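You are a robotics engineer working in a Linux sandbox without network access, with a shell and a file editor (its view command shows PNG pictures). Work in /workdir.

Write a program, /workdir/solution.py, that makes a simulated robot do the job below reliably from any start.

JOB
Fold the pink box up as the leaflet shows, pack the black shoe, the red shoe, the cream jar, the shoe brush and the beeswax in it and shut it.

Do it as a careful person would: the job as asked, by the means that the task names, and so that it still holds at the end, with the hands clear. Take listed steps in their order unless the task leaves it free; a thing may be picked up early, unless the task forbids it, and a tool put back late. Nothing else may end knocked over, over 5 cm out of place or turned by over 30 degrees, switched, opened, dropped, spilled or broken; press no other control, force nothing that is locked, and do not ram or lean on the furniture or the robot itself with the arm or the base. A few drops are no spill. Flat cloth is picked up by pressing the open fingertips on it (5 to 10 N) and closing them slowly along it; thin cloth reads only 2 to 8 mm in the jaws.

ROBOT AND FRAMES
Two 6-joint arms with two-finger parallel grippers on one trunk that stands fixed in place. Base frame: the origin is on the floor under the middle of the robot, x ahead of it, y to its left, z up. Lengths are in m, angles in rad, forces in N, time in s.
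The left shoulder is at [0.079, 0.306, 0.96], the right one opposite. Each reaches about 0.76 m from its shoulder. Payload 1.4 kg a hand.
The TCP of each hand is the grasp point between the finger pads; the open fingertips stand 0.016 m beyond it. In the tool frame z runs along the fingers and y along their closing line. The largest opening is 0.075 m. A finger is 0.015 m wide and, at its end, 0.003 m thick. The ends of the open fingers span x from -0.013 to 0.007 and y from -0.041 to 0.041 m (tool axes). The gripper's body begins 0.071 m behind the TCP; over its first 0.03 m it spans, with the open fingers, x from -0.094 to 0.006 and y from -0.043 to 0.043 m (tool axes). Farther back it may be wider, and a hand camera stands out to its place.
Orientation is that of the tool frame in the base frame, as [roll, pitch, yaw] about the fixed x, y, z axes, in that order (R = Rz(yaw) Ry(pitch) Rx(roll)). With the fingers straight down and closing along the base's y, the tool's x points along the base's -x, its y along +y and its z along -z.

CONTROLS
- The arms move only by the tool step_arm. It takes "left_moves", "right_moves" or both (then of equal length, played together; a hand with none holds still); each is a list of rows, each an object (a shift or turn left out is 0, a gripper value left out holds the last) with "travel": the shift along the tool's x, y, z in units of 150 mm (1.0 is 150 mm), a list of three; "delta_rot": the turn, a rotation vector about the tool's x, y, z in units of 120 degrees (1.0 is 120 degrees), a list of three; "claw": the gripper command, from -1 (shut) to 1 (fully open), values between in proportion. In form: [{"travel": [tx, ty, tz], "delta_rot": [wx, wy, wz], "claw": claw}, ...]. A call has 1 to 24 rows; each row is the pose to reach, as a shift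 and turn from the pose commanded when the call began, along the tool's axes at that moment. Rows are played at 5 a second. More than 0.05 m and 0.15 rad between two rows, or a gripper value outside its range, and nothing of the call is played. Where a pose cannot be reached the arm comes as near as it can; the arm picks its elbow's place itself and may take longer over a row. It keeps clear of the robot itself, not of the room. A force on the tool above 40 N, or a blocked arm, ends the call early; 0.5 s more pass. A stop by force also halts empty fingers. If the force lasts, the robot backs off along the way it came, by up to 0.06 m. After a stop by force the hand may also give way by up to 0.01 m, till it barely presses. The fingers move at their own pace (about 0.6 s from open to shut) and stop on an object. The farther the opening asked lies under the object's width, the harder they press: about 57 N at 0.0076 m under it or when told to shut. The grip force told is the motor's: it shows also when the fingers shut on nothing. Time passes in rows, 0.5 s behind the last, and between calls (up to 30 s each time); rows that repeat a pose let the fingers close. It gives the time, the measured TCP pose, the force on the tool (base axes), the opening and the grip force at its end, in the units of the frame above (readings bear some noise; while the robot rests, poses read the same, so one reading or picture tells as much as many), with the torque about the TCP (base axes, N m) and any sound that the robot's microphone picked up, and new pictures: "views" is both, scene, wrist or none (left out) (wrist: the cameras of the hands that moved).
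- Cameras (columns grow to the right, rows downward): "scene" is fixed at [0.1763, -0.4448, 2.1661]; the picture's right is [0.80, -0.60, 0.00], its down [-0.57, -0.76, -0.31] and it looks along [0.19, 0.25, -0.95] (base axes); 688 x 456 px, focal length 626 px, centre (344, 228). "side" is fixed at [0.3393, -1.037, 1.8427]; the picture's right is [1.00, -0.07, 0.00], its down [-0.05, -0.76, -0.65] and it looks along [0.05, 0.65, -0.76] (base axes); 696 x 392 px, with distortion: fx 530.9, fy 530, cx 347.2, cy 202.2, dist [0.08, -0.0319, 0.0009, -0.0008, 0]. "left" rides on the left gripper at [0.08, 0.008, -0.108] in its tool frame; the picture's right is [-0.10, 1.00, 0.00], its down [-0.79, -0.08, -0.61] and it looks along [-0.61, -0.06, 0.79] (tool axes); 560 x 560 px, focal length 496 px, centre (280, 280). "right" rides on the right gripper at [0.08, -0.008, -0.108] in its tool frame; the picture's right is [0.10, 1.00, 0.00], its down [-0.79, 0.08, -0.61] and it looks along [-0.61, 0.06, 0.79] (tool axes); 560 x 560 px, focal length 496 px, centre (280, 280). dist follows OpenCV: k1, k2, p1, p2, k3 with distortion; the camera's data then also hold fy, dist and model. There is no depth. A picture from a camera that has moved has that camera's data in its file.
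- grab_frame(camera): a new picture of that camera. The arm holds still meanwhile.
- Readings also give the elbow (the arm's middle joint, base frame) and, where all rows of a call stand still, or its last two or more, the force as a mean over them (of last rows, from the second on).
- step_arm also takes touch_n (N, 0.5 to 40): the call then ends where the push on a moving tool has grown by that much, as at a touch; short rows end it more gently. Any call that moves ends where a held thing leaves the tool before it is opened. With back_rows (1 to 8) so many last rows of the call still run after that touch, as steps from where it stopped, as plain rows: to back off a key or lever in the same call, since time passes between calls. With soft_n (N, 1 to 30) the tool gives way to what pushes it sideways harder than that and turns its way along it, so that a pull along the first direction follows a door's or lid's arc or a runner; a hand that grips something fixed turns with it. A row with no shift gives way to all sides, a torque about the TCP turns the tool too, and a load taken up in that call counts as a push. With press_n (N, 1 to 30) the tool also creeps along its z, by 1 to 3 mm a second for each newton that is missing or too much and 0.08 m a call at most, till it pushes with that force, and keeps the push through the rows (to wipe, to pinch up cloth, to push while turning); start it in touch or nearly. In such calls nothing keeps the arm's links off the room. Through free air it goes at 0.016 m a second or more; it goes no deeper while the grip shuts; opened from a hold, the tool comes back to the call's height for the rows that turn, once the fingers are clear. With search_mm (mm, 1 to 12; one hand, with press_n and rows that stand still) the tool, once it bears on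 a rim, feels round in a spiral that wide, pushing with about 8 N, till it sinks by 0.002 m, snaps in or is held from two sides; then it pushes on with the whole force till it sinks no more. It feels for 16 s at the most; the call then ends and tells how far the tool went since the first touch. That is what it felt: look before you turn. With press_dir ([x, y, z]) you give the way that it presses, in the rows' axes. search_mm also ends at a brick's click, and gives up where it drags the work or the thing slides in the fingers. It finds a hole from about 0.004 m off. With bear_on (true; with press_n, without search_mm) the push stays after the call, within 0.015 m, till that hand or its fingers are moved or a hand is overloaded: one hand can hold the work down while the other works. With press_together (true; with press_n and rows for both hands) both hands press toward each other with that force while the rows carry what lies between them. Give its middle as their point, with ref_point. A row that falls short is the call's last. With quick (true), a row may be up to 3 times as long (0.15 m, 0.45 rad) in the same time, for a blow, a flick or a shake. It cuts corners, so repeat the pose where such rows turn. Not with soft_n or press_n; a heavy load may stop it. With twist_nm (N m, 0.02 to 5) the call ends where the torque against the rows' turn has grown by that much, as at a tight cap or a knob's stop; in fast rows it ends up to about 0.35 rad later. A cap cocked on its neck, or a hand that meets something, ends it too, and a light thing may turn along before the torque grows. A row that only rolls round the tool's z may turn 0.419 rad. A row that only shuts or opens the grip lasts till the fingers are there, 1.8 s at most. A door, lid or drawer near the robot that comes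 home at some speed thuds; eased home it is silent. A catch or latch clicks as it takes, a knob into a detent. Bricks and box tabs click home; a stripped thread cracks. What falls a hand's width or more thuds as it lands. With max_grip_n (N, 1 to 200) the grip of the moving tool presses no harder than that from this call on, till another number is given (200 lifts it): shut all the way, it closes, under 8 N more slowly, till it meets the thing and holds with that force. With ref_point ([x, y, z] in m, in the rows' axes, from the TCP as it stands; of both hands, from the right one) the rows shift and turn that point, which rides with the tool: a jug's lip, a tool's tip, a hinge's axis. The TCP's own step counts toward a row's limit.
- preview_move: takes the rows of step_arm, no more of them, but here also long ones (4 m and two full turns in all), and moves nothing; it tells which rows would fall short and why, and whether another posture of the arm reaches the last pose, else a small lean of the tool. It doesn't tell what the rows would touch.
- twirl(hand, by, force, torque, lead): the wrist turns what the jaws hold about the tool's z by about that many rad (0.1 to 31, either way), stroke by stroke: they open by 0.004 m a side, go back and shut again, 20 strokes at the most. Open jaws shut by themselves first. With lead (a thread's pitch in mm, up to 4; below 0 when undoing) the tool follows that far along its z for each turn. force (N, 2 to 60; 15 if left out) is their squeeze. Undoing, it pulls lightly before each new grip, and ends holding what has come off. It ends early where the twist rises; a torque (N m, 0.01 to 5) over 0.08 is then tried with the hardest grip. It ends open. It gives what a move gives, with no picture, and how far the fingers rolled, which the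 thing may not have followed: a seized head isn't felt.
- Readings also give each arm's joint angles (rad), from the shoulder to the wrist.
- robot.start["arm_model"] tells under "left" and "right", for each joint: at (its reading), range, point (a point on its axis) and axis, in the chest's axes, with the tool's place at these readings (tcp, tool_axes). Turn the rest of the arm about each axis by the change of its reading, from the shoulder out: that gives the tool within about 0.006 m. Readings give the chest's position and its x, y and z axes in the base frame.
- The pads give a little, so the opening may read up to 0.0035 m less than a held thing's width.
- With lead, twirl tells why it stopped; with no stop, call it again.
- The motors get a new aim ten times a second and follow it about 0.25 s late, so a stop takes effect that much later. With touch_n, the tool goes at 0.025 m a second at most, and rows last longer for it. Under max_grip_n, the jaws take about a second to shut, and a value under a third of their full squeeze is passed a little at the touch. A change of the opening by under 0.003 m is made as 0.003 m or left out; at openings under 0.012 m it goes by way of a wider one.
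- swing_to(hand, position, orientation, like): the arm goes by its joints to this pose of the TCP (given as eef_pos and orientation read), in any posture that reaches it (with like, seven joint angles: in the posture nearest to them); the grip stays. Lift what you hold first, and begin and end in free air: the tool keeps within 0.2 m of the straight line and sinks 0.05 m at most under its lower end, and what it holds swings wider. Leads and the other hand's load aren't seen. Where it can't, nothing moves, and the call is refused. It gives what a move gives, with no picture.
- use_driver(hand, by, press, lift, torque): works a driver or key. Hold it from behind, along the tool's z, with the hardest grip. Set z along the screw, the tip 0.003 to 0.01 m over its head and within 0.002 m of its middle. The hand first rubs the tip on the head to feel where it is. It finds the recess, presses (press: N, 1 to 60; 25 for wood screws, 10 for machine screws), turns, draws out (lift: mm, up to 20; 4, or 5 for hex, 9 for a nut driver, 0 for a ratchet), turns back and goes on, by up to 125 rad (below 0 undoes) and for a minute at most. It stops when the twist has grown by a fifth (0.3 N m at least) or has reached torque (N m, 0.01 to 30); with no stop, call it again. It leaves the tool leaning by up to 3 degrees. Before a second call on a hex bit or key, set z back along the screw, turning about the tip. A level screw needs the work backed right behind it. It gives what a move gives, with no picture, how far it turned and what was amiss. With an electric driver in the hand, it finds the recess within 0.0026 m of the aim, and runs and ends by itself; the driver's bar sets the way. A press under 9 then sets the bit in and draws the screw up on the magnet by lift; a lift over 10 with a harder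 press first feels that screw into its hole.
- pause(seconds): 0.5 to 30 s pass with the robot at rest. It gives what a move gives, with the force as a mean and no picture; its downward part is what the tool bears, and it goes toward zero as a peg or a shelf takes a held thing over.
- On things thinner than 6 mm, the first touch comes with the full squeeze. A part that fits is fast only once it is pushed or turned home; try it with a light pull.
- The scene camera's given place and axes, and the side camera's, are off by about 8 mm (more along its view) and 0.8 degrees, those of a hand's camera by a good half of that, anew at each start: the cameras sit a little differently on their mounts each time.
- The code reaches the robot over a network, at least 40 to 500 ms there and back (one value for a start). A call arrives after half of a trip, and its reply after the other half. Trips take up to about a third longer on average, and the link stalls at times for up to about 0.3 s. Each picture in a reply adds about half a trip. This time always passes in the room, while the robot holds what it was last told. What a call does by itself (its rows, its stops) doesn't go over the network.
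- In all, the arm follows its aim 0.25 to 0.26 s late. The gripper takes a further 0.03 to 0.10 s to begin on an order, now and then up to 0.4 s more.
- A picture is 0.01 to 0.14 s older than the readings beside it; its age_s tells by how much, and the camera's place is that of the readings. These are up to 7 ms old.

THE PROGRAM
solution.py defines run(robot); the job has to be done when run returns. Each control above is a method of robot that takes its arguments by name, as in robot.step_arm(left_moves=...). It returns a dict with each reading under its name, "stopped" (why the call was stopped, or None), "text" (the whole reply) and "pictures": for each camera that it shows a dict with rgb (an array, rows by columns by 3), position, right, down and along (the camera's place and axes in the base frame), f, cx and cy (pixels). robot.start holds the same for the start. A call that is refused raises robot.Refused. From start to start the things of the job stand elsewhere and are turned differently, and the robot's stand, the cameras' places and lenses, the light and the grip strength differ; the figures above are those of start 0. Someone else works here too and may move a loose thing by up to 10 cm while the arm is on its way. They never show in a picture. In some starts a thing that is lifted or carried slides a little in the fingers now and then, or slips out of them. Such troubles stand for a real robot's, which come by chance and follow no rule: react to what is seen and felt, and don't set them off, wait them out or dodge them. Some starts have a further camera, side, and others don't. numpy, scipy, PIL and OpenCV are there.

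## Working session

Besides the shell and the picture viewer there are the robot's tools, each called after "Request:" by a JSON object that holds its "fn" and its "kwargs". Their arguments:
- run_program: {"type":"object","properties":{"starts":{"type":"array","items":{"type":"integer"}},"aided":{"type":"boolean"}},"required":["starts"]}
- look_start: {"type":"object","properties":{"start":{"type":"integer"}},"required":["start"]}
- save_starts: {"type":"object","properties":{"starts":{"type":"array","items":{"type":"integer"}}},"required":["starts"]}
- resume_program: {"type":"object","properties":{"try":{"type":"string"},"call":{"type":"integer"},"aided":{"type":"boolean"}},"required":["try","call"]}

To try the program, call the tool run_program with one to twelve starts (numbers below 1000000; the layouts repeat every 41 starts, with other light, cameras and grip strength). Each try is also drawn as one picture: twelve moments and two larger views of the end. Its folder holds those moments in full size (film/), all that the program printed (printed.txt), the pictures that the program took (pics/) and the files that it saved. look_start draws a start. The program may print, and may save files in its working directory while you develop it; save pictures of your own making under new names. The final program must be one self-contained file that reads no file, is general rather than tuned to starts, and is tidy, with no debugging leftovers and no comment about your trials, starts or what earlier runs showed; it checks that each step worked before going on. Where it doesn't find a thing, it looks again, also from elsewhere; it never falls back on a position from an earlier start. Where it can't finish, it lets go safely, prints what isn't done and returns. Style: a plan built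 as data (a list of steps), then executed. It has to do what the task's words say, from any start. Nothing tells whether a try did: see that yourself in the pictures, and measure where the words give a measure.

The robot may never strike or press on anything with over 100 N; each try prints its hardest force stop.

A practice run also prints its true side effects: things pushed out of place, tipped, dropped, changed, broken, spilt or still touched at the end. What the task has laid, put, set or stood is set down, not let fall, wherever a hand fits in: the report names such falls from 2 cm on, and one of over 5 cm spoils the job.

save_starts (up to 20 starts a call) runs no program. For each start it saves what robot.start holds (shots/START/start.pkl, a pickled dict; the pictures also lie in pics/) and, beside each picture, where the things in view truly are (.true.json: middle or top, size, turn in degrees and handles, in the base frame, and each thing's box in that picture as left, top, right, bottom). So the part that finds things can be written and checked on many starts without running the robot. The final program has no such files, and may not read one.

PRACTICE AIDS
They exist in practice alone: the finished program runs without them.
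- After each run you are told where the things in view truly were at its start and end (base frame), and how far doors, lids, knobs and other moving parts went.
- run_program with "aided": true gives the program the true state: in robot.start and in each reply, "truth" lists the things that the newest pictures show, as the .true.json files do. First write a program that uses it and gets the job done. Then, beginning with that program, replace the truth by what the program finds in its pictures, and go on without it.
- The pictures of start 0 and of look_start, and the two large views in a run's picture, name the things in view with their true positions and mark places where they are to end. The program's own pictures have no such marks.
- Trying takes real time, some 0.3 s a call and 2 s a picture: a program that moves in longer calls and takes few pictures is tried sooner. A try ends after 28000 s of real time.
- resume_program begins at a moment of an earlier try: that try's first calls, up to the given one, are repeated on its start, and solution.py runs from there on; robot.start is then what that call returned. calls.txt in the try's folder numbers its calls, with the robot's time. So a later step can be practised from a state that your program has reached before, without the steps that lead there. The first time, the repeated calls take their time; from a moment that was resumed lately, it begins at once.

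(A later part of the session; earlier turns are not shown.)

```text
truly, at the start (base frame, m): pink box middle [0.389, -0.031, 0.741], turned 83.0 degrees; black shoe middle [0.304, 0.188, 0.755], turned -98.0 degrees; pink box inside top [0.387, -0.031, 0.743], turned 83.0 degrees; red shoe middle [0.495, 0.293, 0.755], turned -88.0 degrees; cream jar middle [0.281, -0.302, 0.755], turned 167.0 degrees; shoe brush middle [0.376, -0.294, 0.753], turned -69.0 degrees; beeswax middle [0.474, -0.319, 0.751], turned -65.0 degrees; orange last forepart middle [0.326, -0.495, 0.767], turned -90.0 degrees; pink box right lid wing middle [0.23, 0.123, 0.741], turned to 0.0 degrees (shut 90.0, open 0.0); pink box right back ear middle [0.319, 0.121, 0.741], turned to 0.0 degrees (shut 90.0, open 0.0); red last forepart middle [0.327, -0.58, 0.767], turned -90.0 degrees; pink box lid middle [0.216, -0.009, 0.741], turned to -0.0 degrees (shut 90.0, open 0.0); pink box back wall middle [0.3, -0.02, 0.741], turned to -0.0 degrees (shut 90.0, open 0.0); pink box right side middle [0.407, 0.11, 0.741], turned to 0.0 degrees (shut 90.0, open 0.0); pink box lid flap middle [0.136, 0.002, 0.741], turned to -0.0 degrees (shut 90.0, open 0.0); green last forepart middle [0.326, -0.665, 0.767], turned -90.0 degrees
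truly, at the end (base frame, m): pink box middle [0.389, -0.031, 0.741], turned 83.0 degrees; black shoe middle [0.304, 0.188, 0.755], turned -98.0 degrees; pink box inside top [0.387, -0.031, 0.743], turned 83.0 degrees; red shoe middle [0.495, 0.293, 0.755], turned -88.0 degrees; cream jar middle [0.281, -0.302, 0.755], turned 167.0 degrees; shoe brush middle [0.376, -0.294, 0.753], turned -69.0 degrees; beeswax middle [0.474, -0.319, 0.751], turned -65.0 degrees; red last forepart middle [0.327, -0.58, 0.767], turned -90.0 degrees; orange last forepart middle [0.326, -0.495, 0.767], turned -90.0 degrees; green last forepart middle [0.326, -0.665, 0.767], turned -90.0 degrees; yellow last forepart middle [0.471, -0.58, 0.767], turned -90.0 degrees; blue last forepart middle [0.471, -0.665, 0.767], turned -90.0 degrees
truly, parts that move: pink box right lid wing turns from 90 (shut) to 0 (open) degrees: 0 at the start, 0 to 0 on the way, 0 at the end; pink box right back ear turns from 90 (shut) to 0 (open) degrees: 0 at the start, 0 to 0.1 on the way, 0.1 at the end; pink box lid turns from 90 (shut) to 0 (open) degrees: -0 at the start, -0 to -0 on the way, -0 at the end; pink box back wall turns from 90 (shut) to 0 (open) degrees: -0 at the start, -0 to 0.1 on the way, 0 at the end; pink box right side turns from 90 (shut) to 0 (open) degrees: 0 at the start, 0 to 0.1 on the way, 0.1 at the end; pink box lid flap turns from 90 (shut) to 0 (open) degrees: -0 at the start, -0 to -0 on the way, -0 at the end; pink box left back ear turns from 90 (shut) to 0 (open) degrees: 0 at the start, 0 to 0 on the way, 0 at the end; pink box left side turns from 90 (shut) to 0 (open) degrees: 0 at the start, 0 to 83.5 on the way, 40.8 at the end
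Traceback (most recent call last):
  File "solution.py", line 2465, in run
    if not finish(cell, advance, steps):
           ~~~~~~^^^^^^^^^^^^^^^^^^^^^^
  File "solution.py", line 2450, in finish
    advance(cell, [step for step in steps if not step.done(cell)])
    ~~~~~~~^^^^^^^^^^^^^^^^^^^^^^^^^^^^^^^^^^^^^^^^^^^^^^^^^^^^^^^
  File "solution.py", line 2532, in _deveasiest
    checkpoint(cell, '%04d' % DEV.calls); return _easiest(cell, steps)
    ~~~~~~~~~~^^^^^^^^^^^^^^^^^^^^^^^^^^
  File "solution.py", line 2519, in checkpoint
    pickle.dump(d, open('ck_%s.pkl' % name, 'wb')); print('CHECKPOINT', name, 'call', DEV.calls, 't%.0f' % cell.readings['time'], 'cpu%.0f' % (time.process_time() - DEV.t0))
    ~~~~~~~~~~~^^^^^^^^^^^^^^^^^^^^^^^^^^^^^^^^^^^
_pickle.PicklingError: Can't pickle <class '<run_path>.Pose'>: import of module '<run_path>' failed

start 14: the program crashed; ended at 173 s after 120 calls; force stops 0; side effects: none; picture: runs/098_start14/film.png
truly, at the start (base frame, m): pink box middle [0.391, -0.106, 0.741], turned 4.0 degrees; black shoe middle [0.527, 0.266, 0.755], turned 134.0 degrees; pink box inside top [0.391, -0.104, 0.743], turned 4.0 degrees; red shoe middle [0.283, 0.29, 0.755], turned -101.0 degrees; cream jar middle [0.225, -0.388, 0.755], turned 39.0 degrees; shoe brush middle [0.59, -0.312, 0.753], turned 122.0 degrees; beeswax middle [0.389, -0.375, 0.751], turned -120.0 degrees; red last forepart middle [0.327, -0.58, 0.767], turned -90.0 degrees; pink box left lid wing middle [0.246, 0.06, 0.741], turned to 0.0 degrees (shut 90.0, open 0.0); pink box left back ear middle [0.243, -0.028, 0.741], turned to 0.0 degrees (shut 90.0, open 0.0); green last forepart middle [0.326, -0.665, 0.767], turned -90.0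 degrees; orange last forepart middle [0.326, -0.495, 0.767], turned -90.0 degrees; pink box lid middle [0.378, 0.068, 0.741], turned to -0.0 degrees (shut 90.0, open 0.0); pink box back wall middle [0.384, -0.016, 0.741], turned to -0.0 degrees (shut 90.0, open 0.0); pink box left side middle [0.25, -0.117, 0.741], turned to 0.0 degrees (shut 90.0, open 0.0); pink box lid flap middle [0.371, 0.148, 0.741], turned to 0.0 degrees (shut 90.0, open 0.0)
truly, at the end (base frame, m): pink box middle [0.372, -0.1, 0.741], turned 112.0 degrees; black shoe middle [0.527, 0.266, 0.755], turned 134.0 degrees; pink box inside top [0.371, -0.101, 0.743], turned 112.0 degrees; red shoe middle [0.283, 0.29, 0.755], turned -101.0 degrees; cream jar middle [0.225, -0.388, 0.755], turned 39.0 degrees; shoe brush middle [0.59, -0.312, 0.753], turned 122.0 degrees; beeswax middle [0.389, -0.375, 0.751], turned -120.0 degrees; red last forepart middle [0.327, -0.58, 0.767], turned -90.0 degrees; orange last forepart middle [0.326, -0.495, 0.767], turned -90.0 degrees; green last forepart middle [0.326, -0.665, 0.767], turned -90.0 degrees; yellow last forepart middle [0.471, -0.58, 0.767], turned -90.0 degrees; blue last forepart middle [0.471, -0.665, 0.767], turned -90.0 degrees; pink box left lid wing middle [0.257, -0.289, 0.742], turned to 0.6 degrees (shut 90.0, open 0.0); pink box left back ear middle [0.342, -0.265, 0.742], turned to 0.1 degrees (shut 90.0, open 0.0); pink box lid flap middle [0.136, -0.195, 0.741], turned to -0.0 degrees (shut 90.0, open 0.0)
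truly, parts that move: pink box left lid wing turns from 90 (shut) to 0 (open) degrees: 0 at the start, 0 to 0.6 on the way, 0.6 at the end; pink box left back ear turns from 90 (shut) to 0 (open) degrees: 0 at the start, 0 to 0.1 on the way, 0.1 at the end; pink box lid turns from 90 (shut) to 0 (open) degrees: -0 at the start, -0.1 to 0.1 on the way, -0.1 at the end; pink box back wall turns from 90 (shut) to 0 (open) degrees: -0 at the start, -0.1 to 0.1 on the way, 0 at the end; pink box left side turns from 90 (shut) to 0 (open) degrees: 0 at the start, 0 to 0.1 on the way, 0.1 at the end; pink box lid flap turns from 90 (shut) to 0 (open) degrees: 0 at the start, 0 to 0 on the way, -0 at the end; pink box inner wall turns from 90 (shut) to 0 (open) degrees: 0 at the start, 0 to 0.3 on the way, 0.3 at the end; pink box left front ear turns from 90 (shut) to 0 (open) degrees: 0 at the start, 0 to 0.1 on the way, 0.1 at the end
Traceback (most recent call last):
  File "solution.py", line 2465, in run
    if not finish(cell, advance, steps):
           ~~~~~~^^^^^^^^^^^^^^^^^^^^^^
  File "solution.py", line 2450, in finish
    advance(cell, [step for step in steps if not step.done(cell)])
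    ~~~~~~~^^^^^^^^^^^^^^^^^^^^^^^^^^^^^^^^^^^^^^^^^^^^^^^^^^^^^^^
  File "solution.py", line 2532, in _deveasiest
    checkpoint(cell, '%04d' % DEV.calls); return _easiest(cell, steps)
    ~~~~~~~~~~^^^^^^^^^^^^^^^^^^^^^^^^^^
  File "solution.py", line 2519, in checkpoint
    pickle.dump(d, open('ck_%s.pkl' % name, 'wb')); print('CHECKPOINT', name, 'call', DEV.calls, 't%.0f' % cell.readings['time'], 'cpu%.0f' % (time.process_time() - DEV.t0))
    ~~~~~~~~~~~^^^^^^^^^^^^^^^^^^^^^^^^^^^^^^^^^^^
_pickle.PicklingError: Can't pickle <class '<run_path>.Pose'>: import of module '<run_path>' failed
```

```bash
cd /workdir && cat dev.py && cat v/alldry.out | tail -50 && python3 summ.py 98 4 | head -60
```

```text
import pickle, base64, sys, time
np.set_printoptions(precision=1, suppress=True, linewidth=200)
SHORT = {'pink box '+k: v for k, v in {'left side':'SL','right side':'SR','left front ear':'FL','right front ear':'FR','left back ear':'BL','right back ear':'BR','front wall':'FW','wall top':'WT','inner wall':'IW','back wall':'BW','lid':'LID','left lid wing':'WL','right lid wing':'WR','lid flap':'FLAP'}.items()}
class DEV: truth = {}; seen = []; calls = 0; cell = None; resume = None; stage = 0; until = 99; log = None; views = True; t0 = time.process_time()
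_print = print
def print(*a, **k):
    """Everything goes to log.txt; only the outline is printed."""
    if DEV.log is None: DEV.log = open('log.txt', 'w')
    _print(*a, file=DEV.log, flush=True)
    if not str(a[0]).startswith(('  ', ' ', '==', 'CHECK')): _print(*a)
def _take(r):
    if r.get('truth'): DEV.seen = [t['name'] for t in r['truth']]
    for t in r.get('truth') or []: DEV.truth[t['name']] = t
_call = Cell.call
def _devcall(s, name, **a):
    DEV.calls += 1; DEV.cell = s
    try: r = _call(s, name, **a)
    except s.robot.Refused as e: print('  REFUSED', DEV.calls, name, str(e)[:200]); raise
    _take(r)
    for l in r['text'].split('\n'):
        if name != 'preview_move' and not l.startswith(('left_', 'right_', 'time', 'chest', 'taken', 'stops so far', 'left joints allow', 'right joints allow')) and l.strip(): print('  !!', DEV.calls, l[:200])
    return r
Cell.call = _devcall
_look = Cell.look
def _devlook(s, camera):
    v = _look(s, camera); w = s.world
    if DEV.views: pickle.dump(dict(camera=camera, focal=v.focal, centre=v.centre, mount=v.mount, joints=getattr(v, 'joints', None), gap=getattr(v, 'gap', None), state=w.state, cov=w.covariance.astype(np.float64), truth=dict(DEV.truth), seen=DEV.seen, call=DEV.calls, things=dict(s.things), packed=dict(s.packed), png=cv2.imencode('.png', v.raw)[1]), open('view_%04d.pkl' % DEV.calls, 'wb'))
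    return v
Cell.look = _devlook
_vinit = View.__init__
def _devview(s, camera, picture, arm=None): _vinit(s, camera, picture, arm); s.raw = picture['rgb']
View.__init__ = _devview
_see_box = World.see_box
def _devsee(s, view, *a):
    r = _see_box(s, view, *a); print('    see', DEV.calls, view.camera, '%.2f' % r); return r
World.see_box = _devsee
def now(name):
    k = 'pink box '+name.replace(' wing', ' lid wing'); return DEV.truth[k]['now'] if k in DEV.seen else np.nan
def hinges(): return ' '.join('%s%.0f' % (v, DEV.truth[k]['now']) for k, v in SHORT.items() if k in DEV.seen and abs(DEV.truth[k]['now']) > 1.5)
def believed(w): return ' '.join('%s%.0f' % (v, w.angle(k[9:].replace('lid wing', 'wing'))) for k, v in SHORT.items() if abs(w.angle(k[9:].replace('lid wing', 'wing'))) > 1.5)
def truebox():
    b = DEV.truth.get('pink box'); return '%.0f %.0f z%.0f yaw%.0f t%s' % (*np.array(b['centre'])*1000, b['yaw'], b['tilt']) if b else ''
def thing_errors(cell):
    poses = {**cell.things, **{n: cell.world.box() @ p for n, p in cell.packed.items()}}
    return ' '.join('%s%s' % (n[:3], np.round(p[:2, 3] - np.array(DEV.truth[n]['centre'][:2]) * 1000).astype(int)) for n, p in poses.items() if n in DEV.seen)
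def checkpoint(cell, name):
    d = dict(world=cell.world.__dict__, arms={h: {k: (v.__dict__ if k == 'goal' else v) for k, v in a.__dict__.items() if k != 'cell'} for h, a in cell.arms.items()}, calls=DEV.calls, stage=DEV.stage, truth=DEV.truth, extra={k: v for k, v in cell.__dict__.items() if k not in ('robot', 'readings', 'world', 'arms')})
    pickle.dump(d, open('ck_%s.pkl' % name, 'wb')); print('CHECKPOINT', name, 'call', DEV.calls, 't%.0f' % cell.readings['time'], 'cpu%.0f' % (time.process_time() - DEV.t0))
def begin(robot):
    _take(robot.start); cell = Cell(robot); DEV.cell = cell
    if DEV.resume:
        d = pickle.loads(base64.b64decode(DEV.resume)); cell.world.__dict__.update(d['world']); DEV.calls = d['calls']; DEV.stage = d.get('stage', 0); DEV.truth = {**d['truth'], **DEV.truth}; cell.__dict__.update(d['extra'])
        for h, a in d['arms'].items():
            g = Pose(None); g.__dict__.update(a['goal']); cell.arms[h].__dict__.update(a, goal=g)
    return cell
def skip(cell, index, title):
    if index < DEV.stage or index > DEV.until: return True
    DEV.stage = index; print('== STAGE', index, title)
_easiest = easiest_first
def _deveasiest(cell, steps):
    checkpoint(cell, '%04d' % DEV.calls); return _easiest(cell, steps)
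PLAN = [(t, _deveasiest if a is _easiest else a, s) for t, a, s in PLAN]
def note(step, score, ways):
    def par(way): return type(way).__name__ + ' ' + way.arm.hand[0] + str({k: round(float(v)) for k, v in way.__dict__.items() if k in ('sense', 'pitch', 'along', 'ahead', 'skew')}).replace("'", '').replace(': ', '') + ('%s c%.0f' % (way.kind, way.cost) if hasattr(way, 'kind') else '')
    print('== DO', step.name, 'score %.0f' % score, 'at', DEV.cell.world.state[:3], *map(par, ways))
def show(tag, f):
    if hasattr(f, 'place'): print(' ', DEV.calls, tag, 'tip', f.place(), 'P', f.arm.push() @ f.frame[:3,:3], 'g%.0f' % f.arm.gap(), hinges())
    else: print(' ', DEV.calls, tag, 'miss', (f.arm.tool()-f.arm.goal.tool)[:3,3], 'P', f.arm.push(), 'g%.0f' % f.arm.gap(), hinges())
##### 098_start0 legs 3 aside 0   survey [ 403.9 -129.   109.9] SR47 | 403 -132 z741 yaw110 
##### 098_start11 legs 4 aside 2   survey [423.6 104.8  66.7] SL45 | 414 104 z741 yaw67 t0  m
##### 098_start13 legs 0 aside 0   survey [375.1 -28.9  82.5] SL42 | 389 -31 z741 yaw83 t0  m
##### 098_start14 legs 3 aside 0   survey [ 382.2 -103.1  111.4] SR46 | 372 -100 z741 yaw112 
##### 098_start18 legs 1 aside 1   survey [373.1 -75.8  -2.7]  | 369 -78 z741 yaw-2 t0  missi

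    == aside beeswax 14 right [ 436. -295.   40.] [ 427. -402.   90.]
      look beeswax 0.90 [1. 0. 5.] 64
      47 astride miss [ 1.  -1.2  0.4] P [-0.   0.  -0.2] g75
      48 gripped miss [-0.1 -0.7 -0.7] P [-0.3 -0.2  0.5] g56
 -> 37 the beeswax is not between the jaws
##### 098_start2 legs 2 aside 0   survey [373.6 -86.2 117.3] SR46 | 375 -93 z741 yaw117 t0  
##### 098_start22 legs 2 aside 0   survey [ 382.4 -136.5  113.5] SR47 | 388 -136 z741 yaw113 
##### 098_start3 legs 2 aside 0   survey [396.7  78.9  66.9] SL44 | 401 73 z741 yaw66 t0  mi
##### 098_start4 legs 1 aside 2   survey [ 320.9 -145.  -170.8]  | 318 -143 z741 yaw-171 t0 

    == aside black shoe 14 right [ 447.  128. -146.] [ 444. -529.   60.]
      look black shoe 0.65 [-3.  0.  0.] 50
      62 astride miss [ 0.8  0.3 -0.5] P [ 0.1 -0.2  0.3] g75
      63 gripped miss [-0.1  0.6 -2.6] P [-0.3 -0.5  1. ] g26
 -> 45 the black shoe is not between the jaws
##### 098_start7 legs 2 aside 0   survey [ 383.7 -131.8  111. ] SR46 | 383 -133 z741 yaw111 
```

```bash
cd /workdir; wc -l src/*; cat mk.sh; cat summ.py
```

```text
   256 src/a_geom.py
    98 src/b_box.py
   205 src/c_arm.py
   289 src/d_see.py
   126 src/d_things.py
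   217 src/e_start.py
   180 src/f_plan.py
   397 src/g_fold.py
   203 src/h_pack.py
   160 src/i_move.py
   158 src/j_shut.py
   182 src/k_run.py
  2471 total
#!/bin/bash
# ./mk.sh X.py [checkpoint.pkl]
cd /workdir; cat src/*.py dev.py $(echo $1 | tr , " ") > solution.py
if [ -n "$2" ]; then echo "DEV.resume = '$(base64 -w0 $2)'" >> solution.py; python3 -c "import pickle;print('call',pickle.load(open('$2','rb'))['calls'])"; fi
python3 -m py_compile solution.py
# python3 summ.py RUN : one line per start, and the lines before each setback
import sys,glob,re
n=int(sys.argv[2]) if len(sys.argv)>2 else 2
for f in sorted(glob.glob(f'/workdir/runs/{int(sys.argv[1]):03d}_*/log.txt')):
    L=[l.rstrip() for l in open(f)]
    print('#####',f.split('/')[-2],'legs',sum('== leg' in l for l in L),'aside',sum('== aside' in l for l in L),L[-1][:60])
    do=''
    for i,l in enumerate(L):
        if l.startswith('== DO'): do=l
        if l.startswith('Setback'):
            print(do[6:150])
            for k in [k for k in L[max(i-12,0):i] if not k.startswith(('    see','CHECK','== DO'))][-n:] if n else []: print('   ',re.sub(r'\b(S[LR]|[FB][LR])(8[3-9]|9[012]) ?','',k)[:140])
            print(' ->',i,l[9:120])
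```

```bash
cd /workdir && python3 - <<'E'
import sys; sys.path.insert(0,'/workdir')
from ed import *
s=open('dev.py').read()
s=s.replace("if k != 'cell'}","if k not in ('cell', 'sent')}")
open('dev.py','w').write(s)
E
pgrep -fa dryrun | head -3; cat v/alldry.out | wc -l; cat alldry.sh; cat src/c_arm.py
```

```text
13100 xargs -P2 -I{} sh -c timeout 150 python3 dryrun.py {} || echo {} TIMEOUT
13565 sh -c timeout 150 python3 dryrun.py 39 || echo 39 TIMEOUT
13566 timeout 150 python3 dryrun.py 39
0
#!/bin/bash
cd /workdir; export OMP_NUM_THREADS=1
seq ${1:-0} ${2:-40} | xargs -P2 -I{} sh -c 'timeout 150 python3 dryrun.py {} || echo {} TIMEOUT' > v/alldry.txt
sort -n v/alldry.txt | sed 's/The box is folded, packed and shut./ok/' | cut -c1-150
# ---------------------------------------------------------------- arms

class Pose:
    """Where the tool is to be: its true pose, the jaws' opening and the force it exerts at a point of the tool."""

    def __init__(self, tool, gap=None, force=(0, 0, 0), at=(0, 0, TIP)):
        self.tool, self.gap = tool, gap
        self.force, self.at = np.array(force, float), np.array(at, float)

    def toward(self, other, share):
        gap = None if other.gap is None else self.gap + (other.gap - self.gap) * share
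        at = other.at if other.force.any() else self.at
        return Pose(blend(self.tool, other.tool, share), gap, self.force + (other.force - self.force) * share, at)

    def moved(self, frame):
        return Pose(frame @ self.tool, self.gap, self.force @ frame[:3, :3].T, self.at)

    def point(self, tool=None):
        return apply(self.tool if tool is None else tool, self.at[..., None, :])[..., 0, :]

    def __getitem__(self, index):
        return Pose(self.tool[index], self.gap[index], self.force[index], self.at[index])


def stack(poses):
    """Many poses as one that holds arrays."""
    return Pose(*(np.array([getattr(pose, name) for pose in poses], float) for name in ("tool", "gap", "force", "at")))


class Arm:
    """One arm, steered in true poses: its calibration, give under load and friction are made up for."""

    def __init__(self, cell, hand):
        self.cell, self.hand, self.calibrated, self.load, self.sent = cell, hand, False, None, []
        self.goal = Pose(np.eye(4), self.gap())
        self.resume()

    def reading(self, name):
        return self.cell.readings[f"{self.hand}_{name}"]

    def read_pose(self):
        return pose_of(Rotation.from_euler("xyz", self.reading("orientation")).as_matrix(),
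                       np.array(self.reading("eef_pos")) * 1000)

    def joints(self):
        return solve(self.hand, self.read_pose())

    def gap(self):
        return self.reading("finger_gap") * 1000

    def force(self):
        return np.array(self.reading("ft_force"))

    def bent_joints(self):
        """The joint angles with the links' bend under their weight and under the force asked for."""
        q = self.joints()
        frames = links(self.hand, q)
        return q + sag(frames) - LOAD_FLEX * torques(frames, self.goal.point(frames[6]), self.goal.force)

    def tool(self):
        world = self.cell.world
        return world.stand(self.hand) @ forward(self.hand, self.bent_joints() + world.offsets(self.hand))

    def push(self):
        """The force that the tool exerts, from how far its joints give way."""
        q = self.joints()
        frames = links(self.hand, q)
        give = (torques(frames, self.goal.point(frames[6]), np.eye(3)) / STIFFNESS).T
        return np.linalg.lstsq(give, self.command - self.trail - self.trim - q, rcond=None)[0]

    def plan(self, pose):
        """The readings to expect at a pose, the command that gives them, and the margin to the arm's limits."""
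        q = solve(self.hand, inverse(self.cell.world.stand(self.hand)) @ pose.tool)
        frames = links(self.hand, q)
        load = torques(frames, pose.point(frames[6]), pose.force)
        expected = q - self.cell.world.offsets(self.hand) - sag(frames) + LOAD_FLEX * load
        command = expected + load / STIFFNESS
        return expected, command, np.minimum(slack(q), slack(command))

    def swing(self, pose):
        """Go by the joints to a pose in free air."""
        _, command, margin = self.plan(pose)
        expect(margin > 0, f"the {self.hand} arm cannot reach its place")
        target, sign = forward(self.hand, command), -SIDE[self.hand]
        like = [sign * command[0], command[1], 0.0, command[2] + np.pi / 2, command[3],
                np.pi / 2 - sign * command[4], sign * command[5]]
        self.cell.call("swing_to", hand=self.hand, position=(target[:3, 3] / 1000).tolist(),
                       orientation=Rotation.from_matrix(target[:3, :3]).as_euler("xyz").tolist(),
                       like=[float(angle) for angle in like])
        self.start_from(pose.tool, command)
        if pose.gap is not None and abs(pose.gap - self.goal.gap) > 0.5:
            self.move(pose)

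    def row_count(self, before, after, step, turn):
        """How many rows the way between two poses takes."""
        _, commands, margins = self.plan(stack([before, after]))
        expect(margins[1] > min(margins[0], 0) - 1, f"the {self.hand} arm cannot reach its place")
        way = inverse(forward(self.hand, commands[0])) @ forward(self.hand, commands[1])
        return int(max(length(way[:3, 3]) / step, length(turn_of(way)) / turn)) + 1

    def encode(self, rows):
        """The rows of one call of step_arm; each joint is led by as much as its friction holds it back."""
        origin, moves, self.sent = inverse(forward(self.hand, self.command)), [], []
        for pose, aim in zip(rows, self.plan(stack(rows))[1]):
            self.trail = np.clip(self.trail + 2 * (aim - self.aim), -FRICTION, FRICTION)
            self.goal, self.aim = pose, aim
            self.command = np.clip(aim + self.trail + self.trim, LOW + 0.003, HIGH - 0.003)
            self.sent.append((self.goal, self.aim, self.trail, self.command))
            way = origin @ forward(self.hand, self.command)
            moves.append({"travel": (way[:3, 3] / 150).tolist(), "delta_rot": (turn_of(way) / 120).tolist(),
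                          "claw": float(np.clip(2 * pose.gap / OPEN - 1, -1, 1))})
        return moves

    def fell_short(self, row, by):
        """Go on from the row with which a call ended, at a little less than was asked."""
        self.goal, self.aim, self.trail, self.command = self.sent[row - 1]
        self.astray += by

    def move(self, *poses, **options):
        self.cell.move({self: poses}, **options)

    def settle(self, within=0.8):
        """Trim the command in free air till the fingertips stand where they should."""
        for _ in range(4):
            miss = inverse(self.goal.tool) @ self.tool()
            if np.linalg.norm(apply(miss, (0, 0, TIP)) - (0, 0, TIP)) < within and np.linalg.norm(turn_of(miss)) < 0.5:
                return
            error = self.plan(self.goal)[0] - self.joints()
            self.trail = np.clip(self.trail + 4 * error, -FRICTION, FRICTION)
            self.trim = np.clip(self.trim + 0.7 * error, -0.012, 0.012)
            self.move(self.goal)

    def start_from(self, tool, command):
        self.goal, self.command, self.aim = Pose(tool, self.goal.gap), command, command
        self.trail, self.trim, self.astray = np.zeros(6), np.zeros(6), 0.0

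    def resume(self):
        """Take the arm's measured place as its command, after a call that was stopped."""
        self.goal = Pose(self.goal.tool, self.goal.gap)
        self.start_from(self.tool(), self.joints())


class Cell:
    """The robot, its latest readings and what is known of its surroundings."""

    def __init__(self, robot):
        self.robot, self.readings = robot, robot.start
        self.world = World()
        self.near_edge, self.left_edge = 0.0, 1000.0
        self.fixtures, self.things, self.packed, self.put_aside = NOTHING, {}, {}, set()
        self.clicks, self.station, self.setbacks = 0, self.world.box(), []
        self.arms = {hand: Arm(self, hand) for hand in HANDS}

    def inside_table(self, points):
        return np.minimum(points[..., 0] - self.near_edge, self.left_edge - points[..., 1])

    def contents(self):
        """Points on the packed things, in the box's frame."""
        return np.concatenate([NOTHING] + [apply(pose, thing_points(name)) for name, pose in self.packed.items()])

    def loose_points(self, without=None):
        return np.concatenate([NOTHING] + [apply(pose, thing_points(name)) for name, pose in self.things.items() if name != without])

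    def obstacles(self, without=None):
        """Points on all that stands on the table."""
        box = apply(self.world.box(), np.r_[surface(self.world.angles()), self.contents()])
        return np.r_[self.fixtures, box, self.loose_points(without)]

    def call(self, name, **arguments):
        reply = getattr(self.robot, name)(**arguments)
        if "left_eef_pos" in reply:
            self.readings = reply
        self.clicks += sum(line.count("click") for line in reply["text"].splitlines() if line.startswith("heard"))
        return reply

    def move(self, ways, step=25.0, turn=6.0, holding=False, **options):
        """Move one arm, or both in step, through poses. A slip from the jaws is a fault only while holding."""
        rows = {arm: [arm.goal] for arm in ways}
        for poses in zip(*ways.values()):
            ends = {arm: Pose(pose.tool, rows[arm][-1].gap if pose.gap is None else pose.gap, pose.force, pose.at)
                    for arm, pose in zip(ways, poses)}
            count = max(arm.row_count(rows[arm][-1], end, step, turn) for arm, end in ends.items())
            for arm, end in ends.items():
                rows[arm] += [rows[arm][-1].toward(end, (i + 1) / count) for i in range(count)]
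        first, count = 1, len(next(iter(rows.values())))
        while first < count:
            kept = {arm: [arm.goal] * count for arm in self.arms.values()}
            reply = self.call("step_arm", **{f"{arm.hand}_moves": arm.encode(way[first:first + 24]) for arm, way in rows.items()}, **options)
            if reply["stopped"]:
                for arm in kept:
                    arm.resume()
                row = re.search(r"stopped in row (\d+)", reply["text"])
                expect(row and "left the tool" in reply["stopped"] and not holding, f"a move was stopped ({reply['stopped']})")
                return self.move({arm: way[first + int(row[1]) - 1:] for arm, way in {**kept, **rows}.items()}, step, turn, **options)
            short = re.search(r"out of reach\D*(\d+).*short by ([\d.]+) m and ([\d.]+) rad", reply["text"])
            for arm in rows if short else ():
                arm.fell_short(int(short[1]), 1000 * float(short[2]) + 200 * float(short[3]))
            expect(not short or max(arm.astray for arm in rows) < 14, "an arm cannot follow its way")
            first += int(short[1]) if short else 24

    def look(self, camera):
        picture = self.call("grab_frame", camera=camera)["pictures"][camera]
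        return View(camera, picture, self.arms.get(camera))
```

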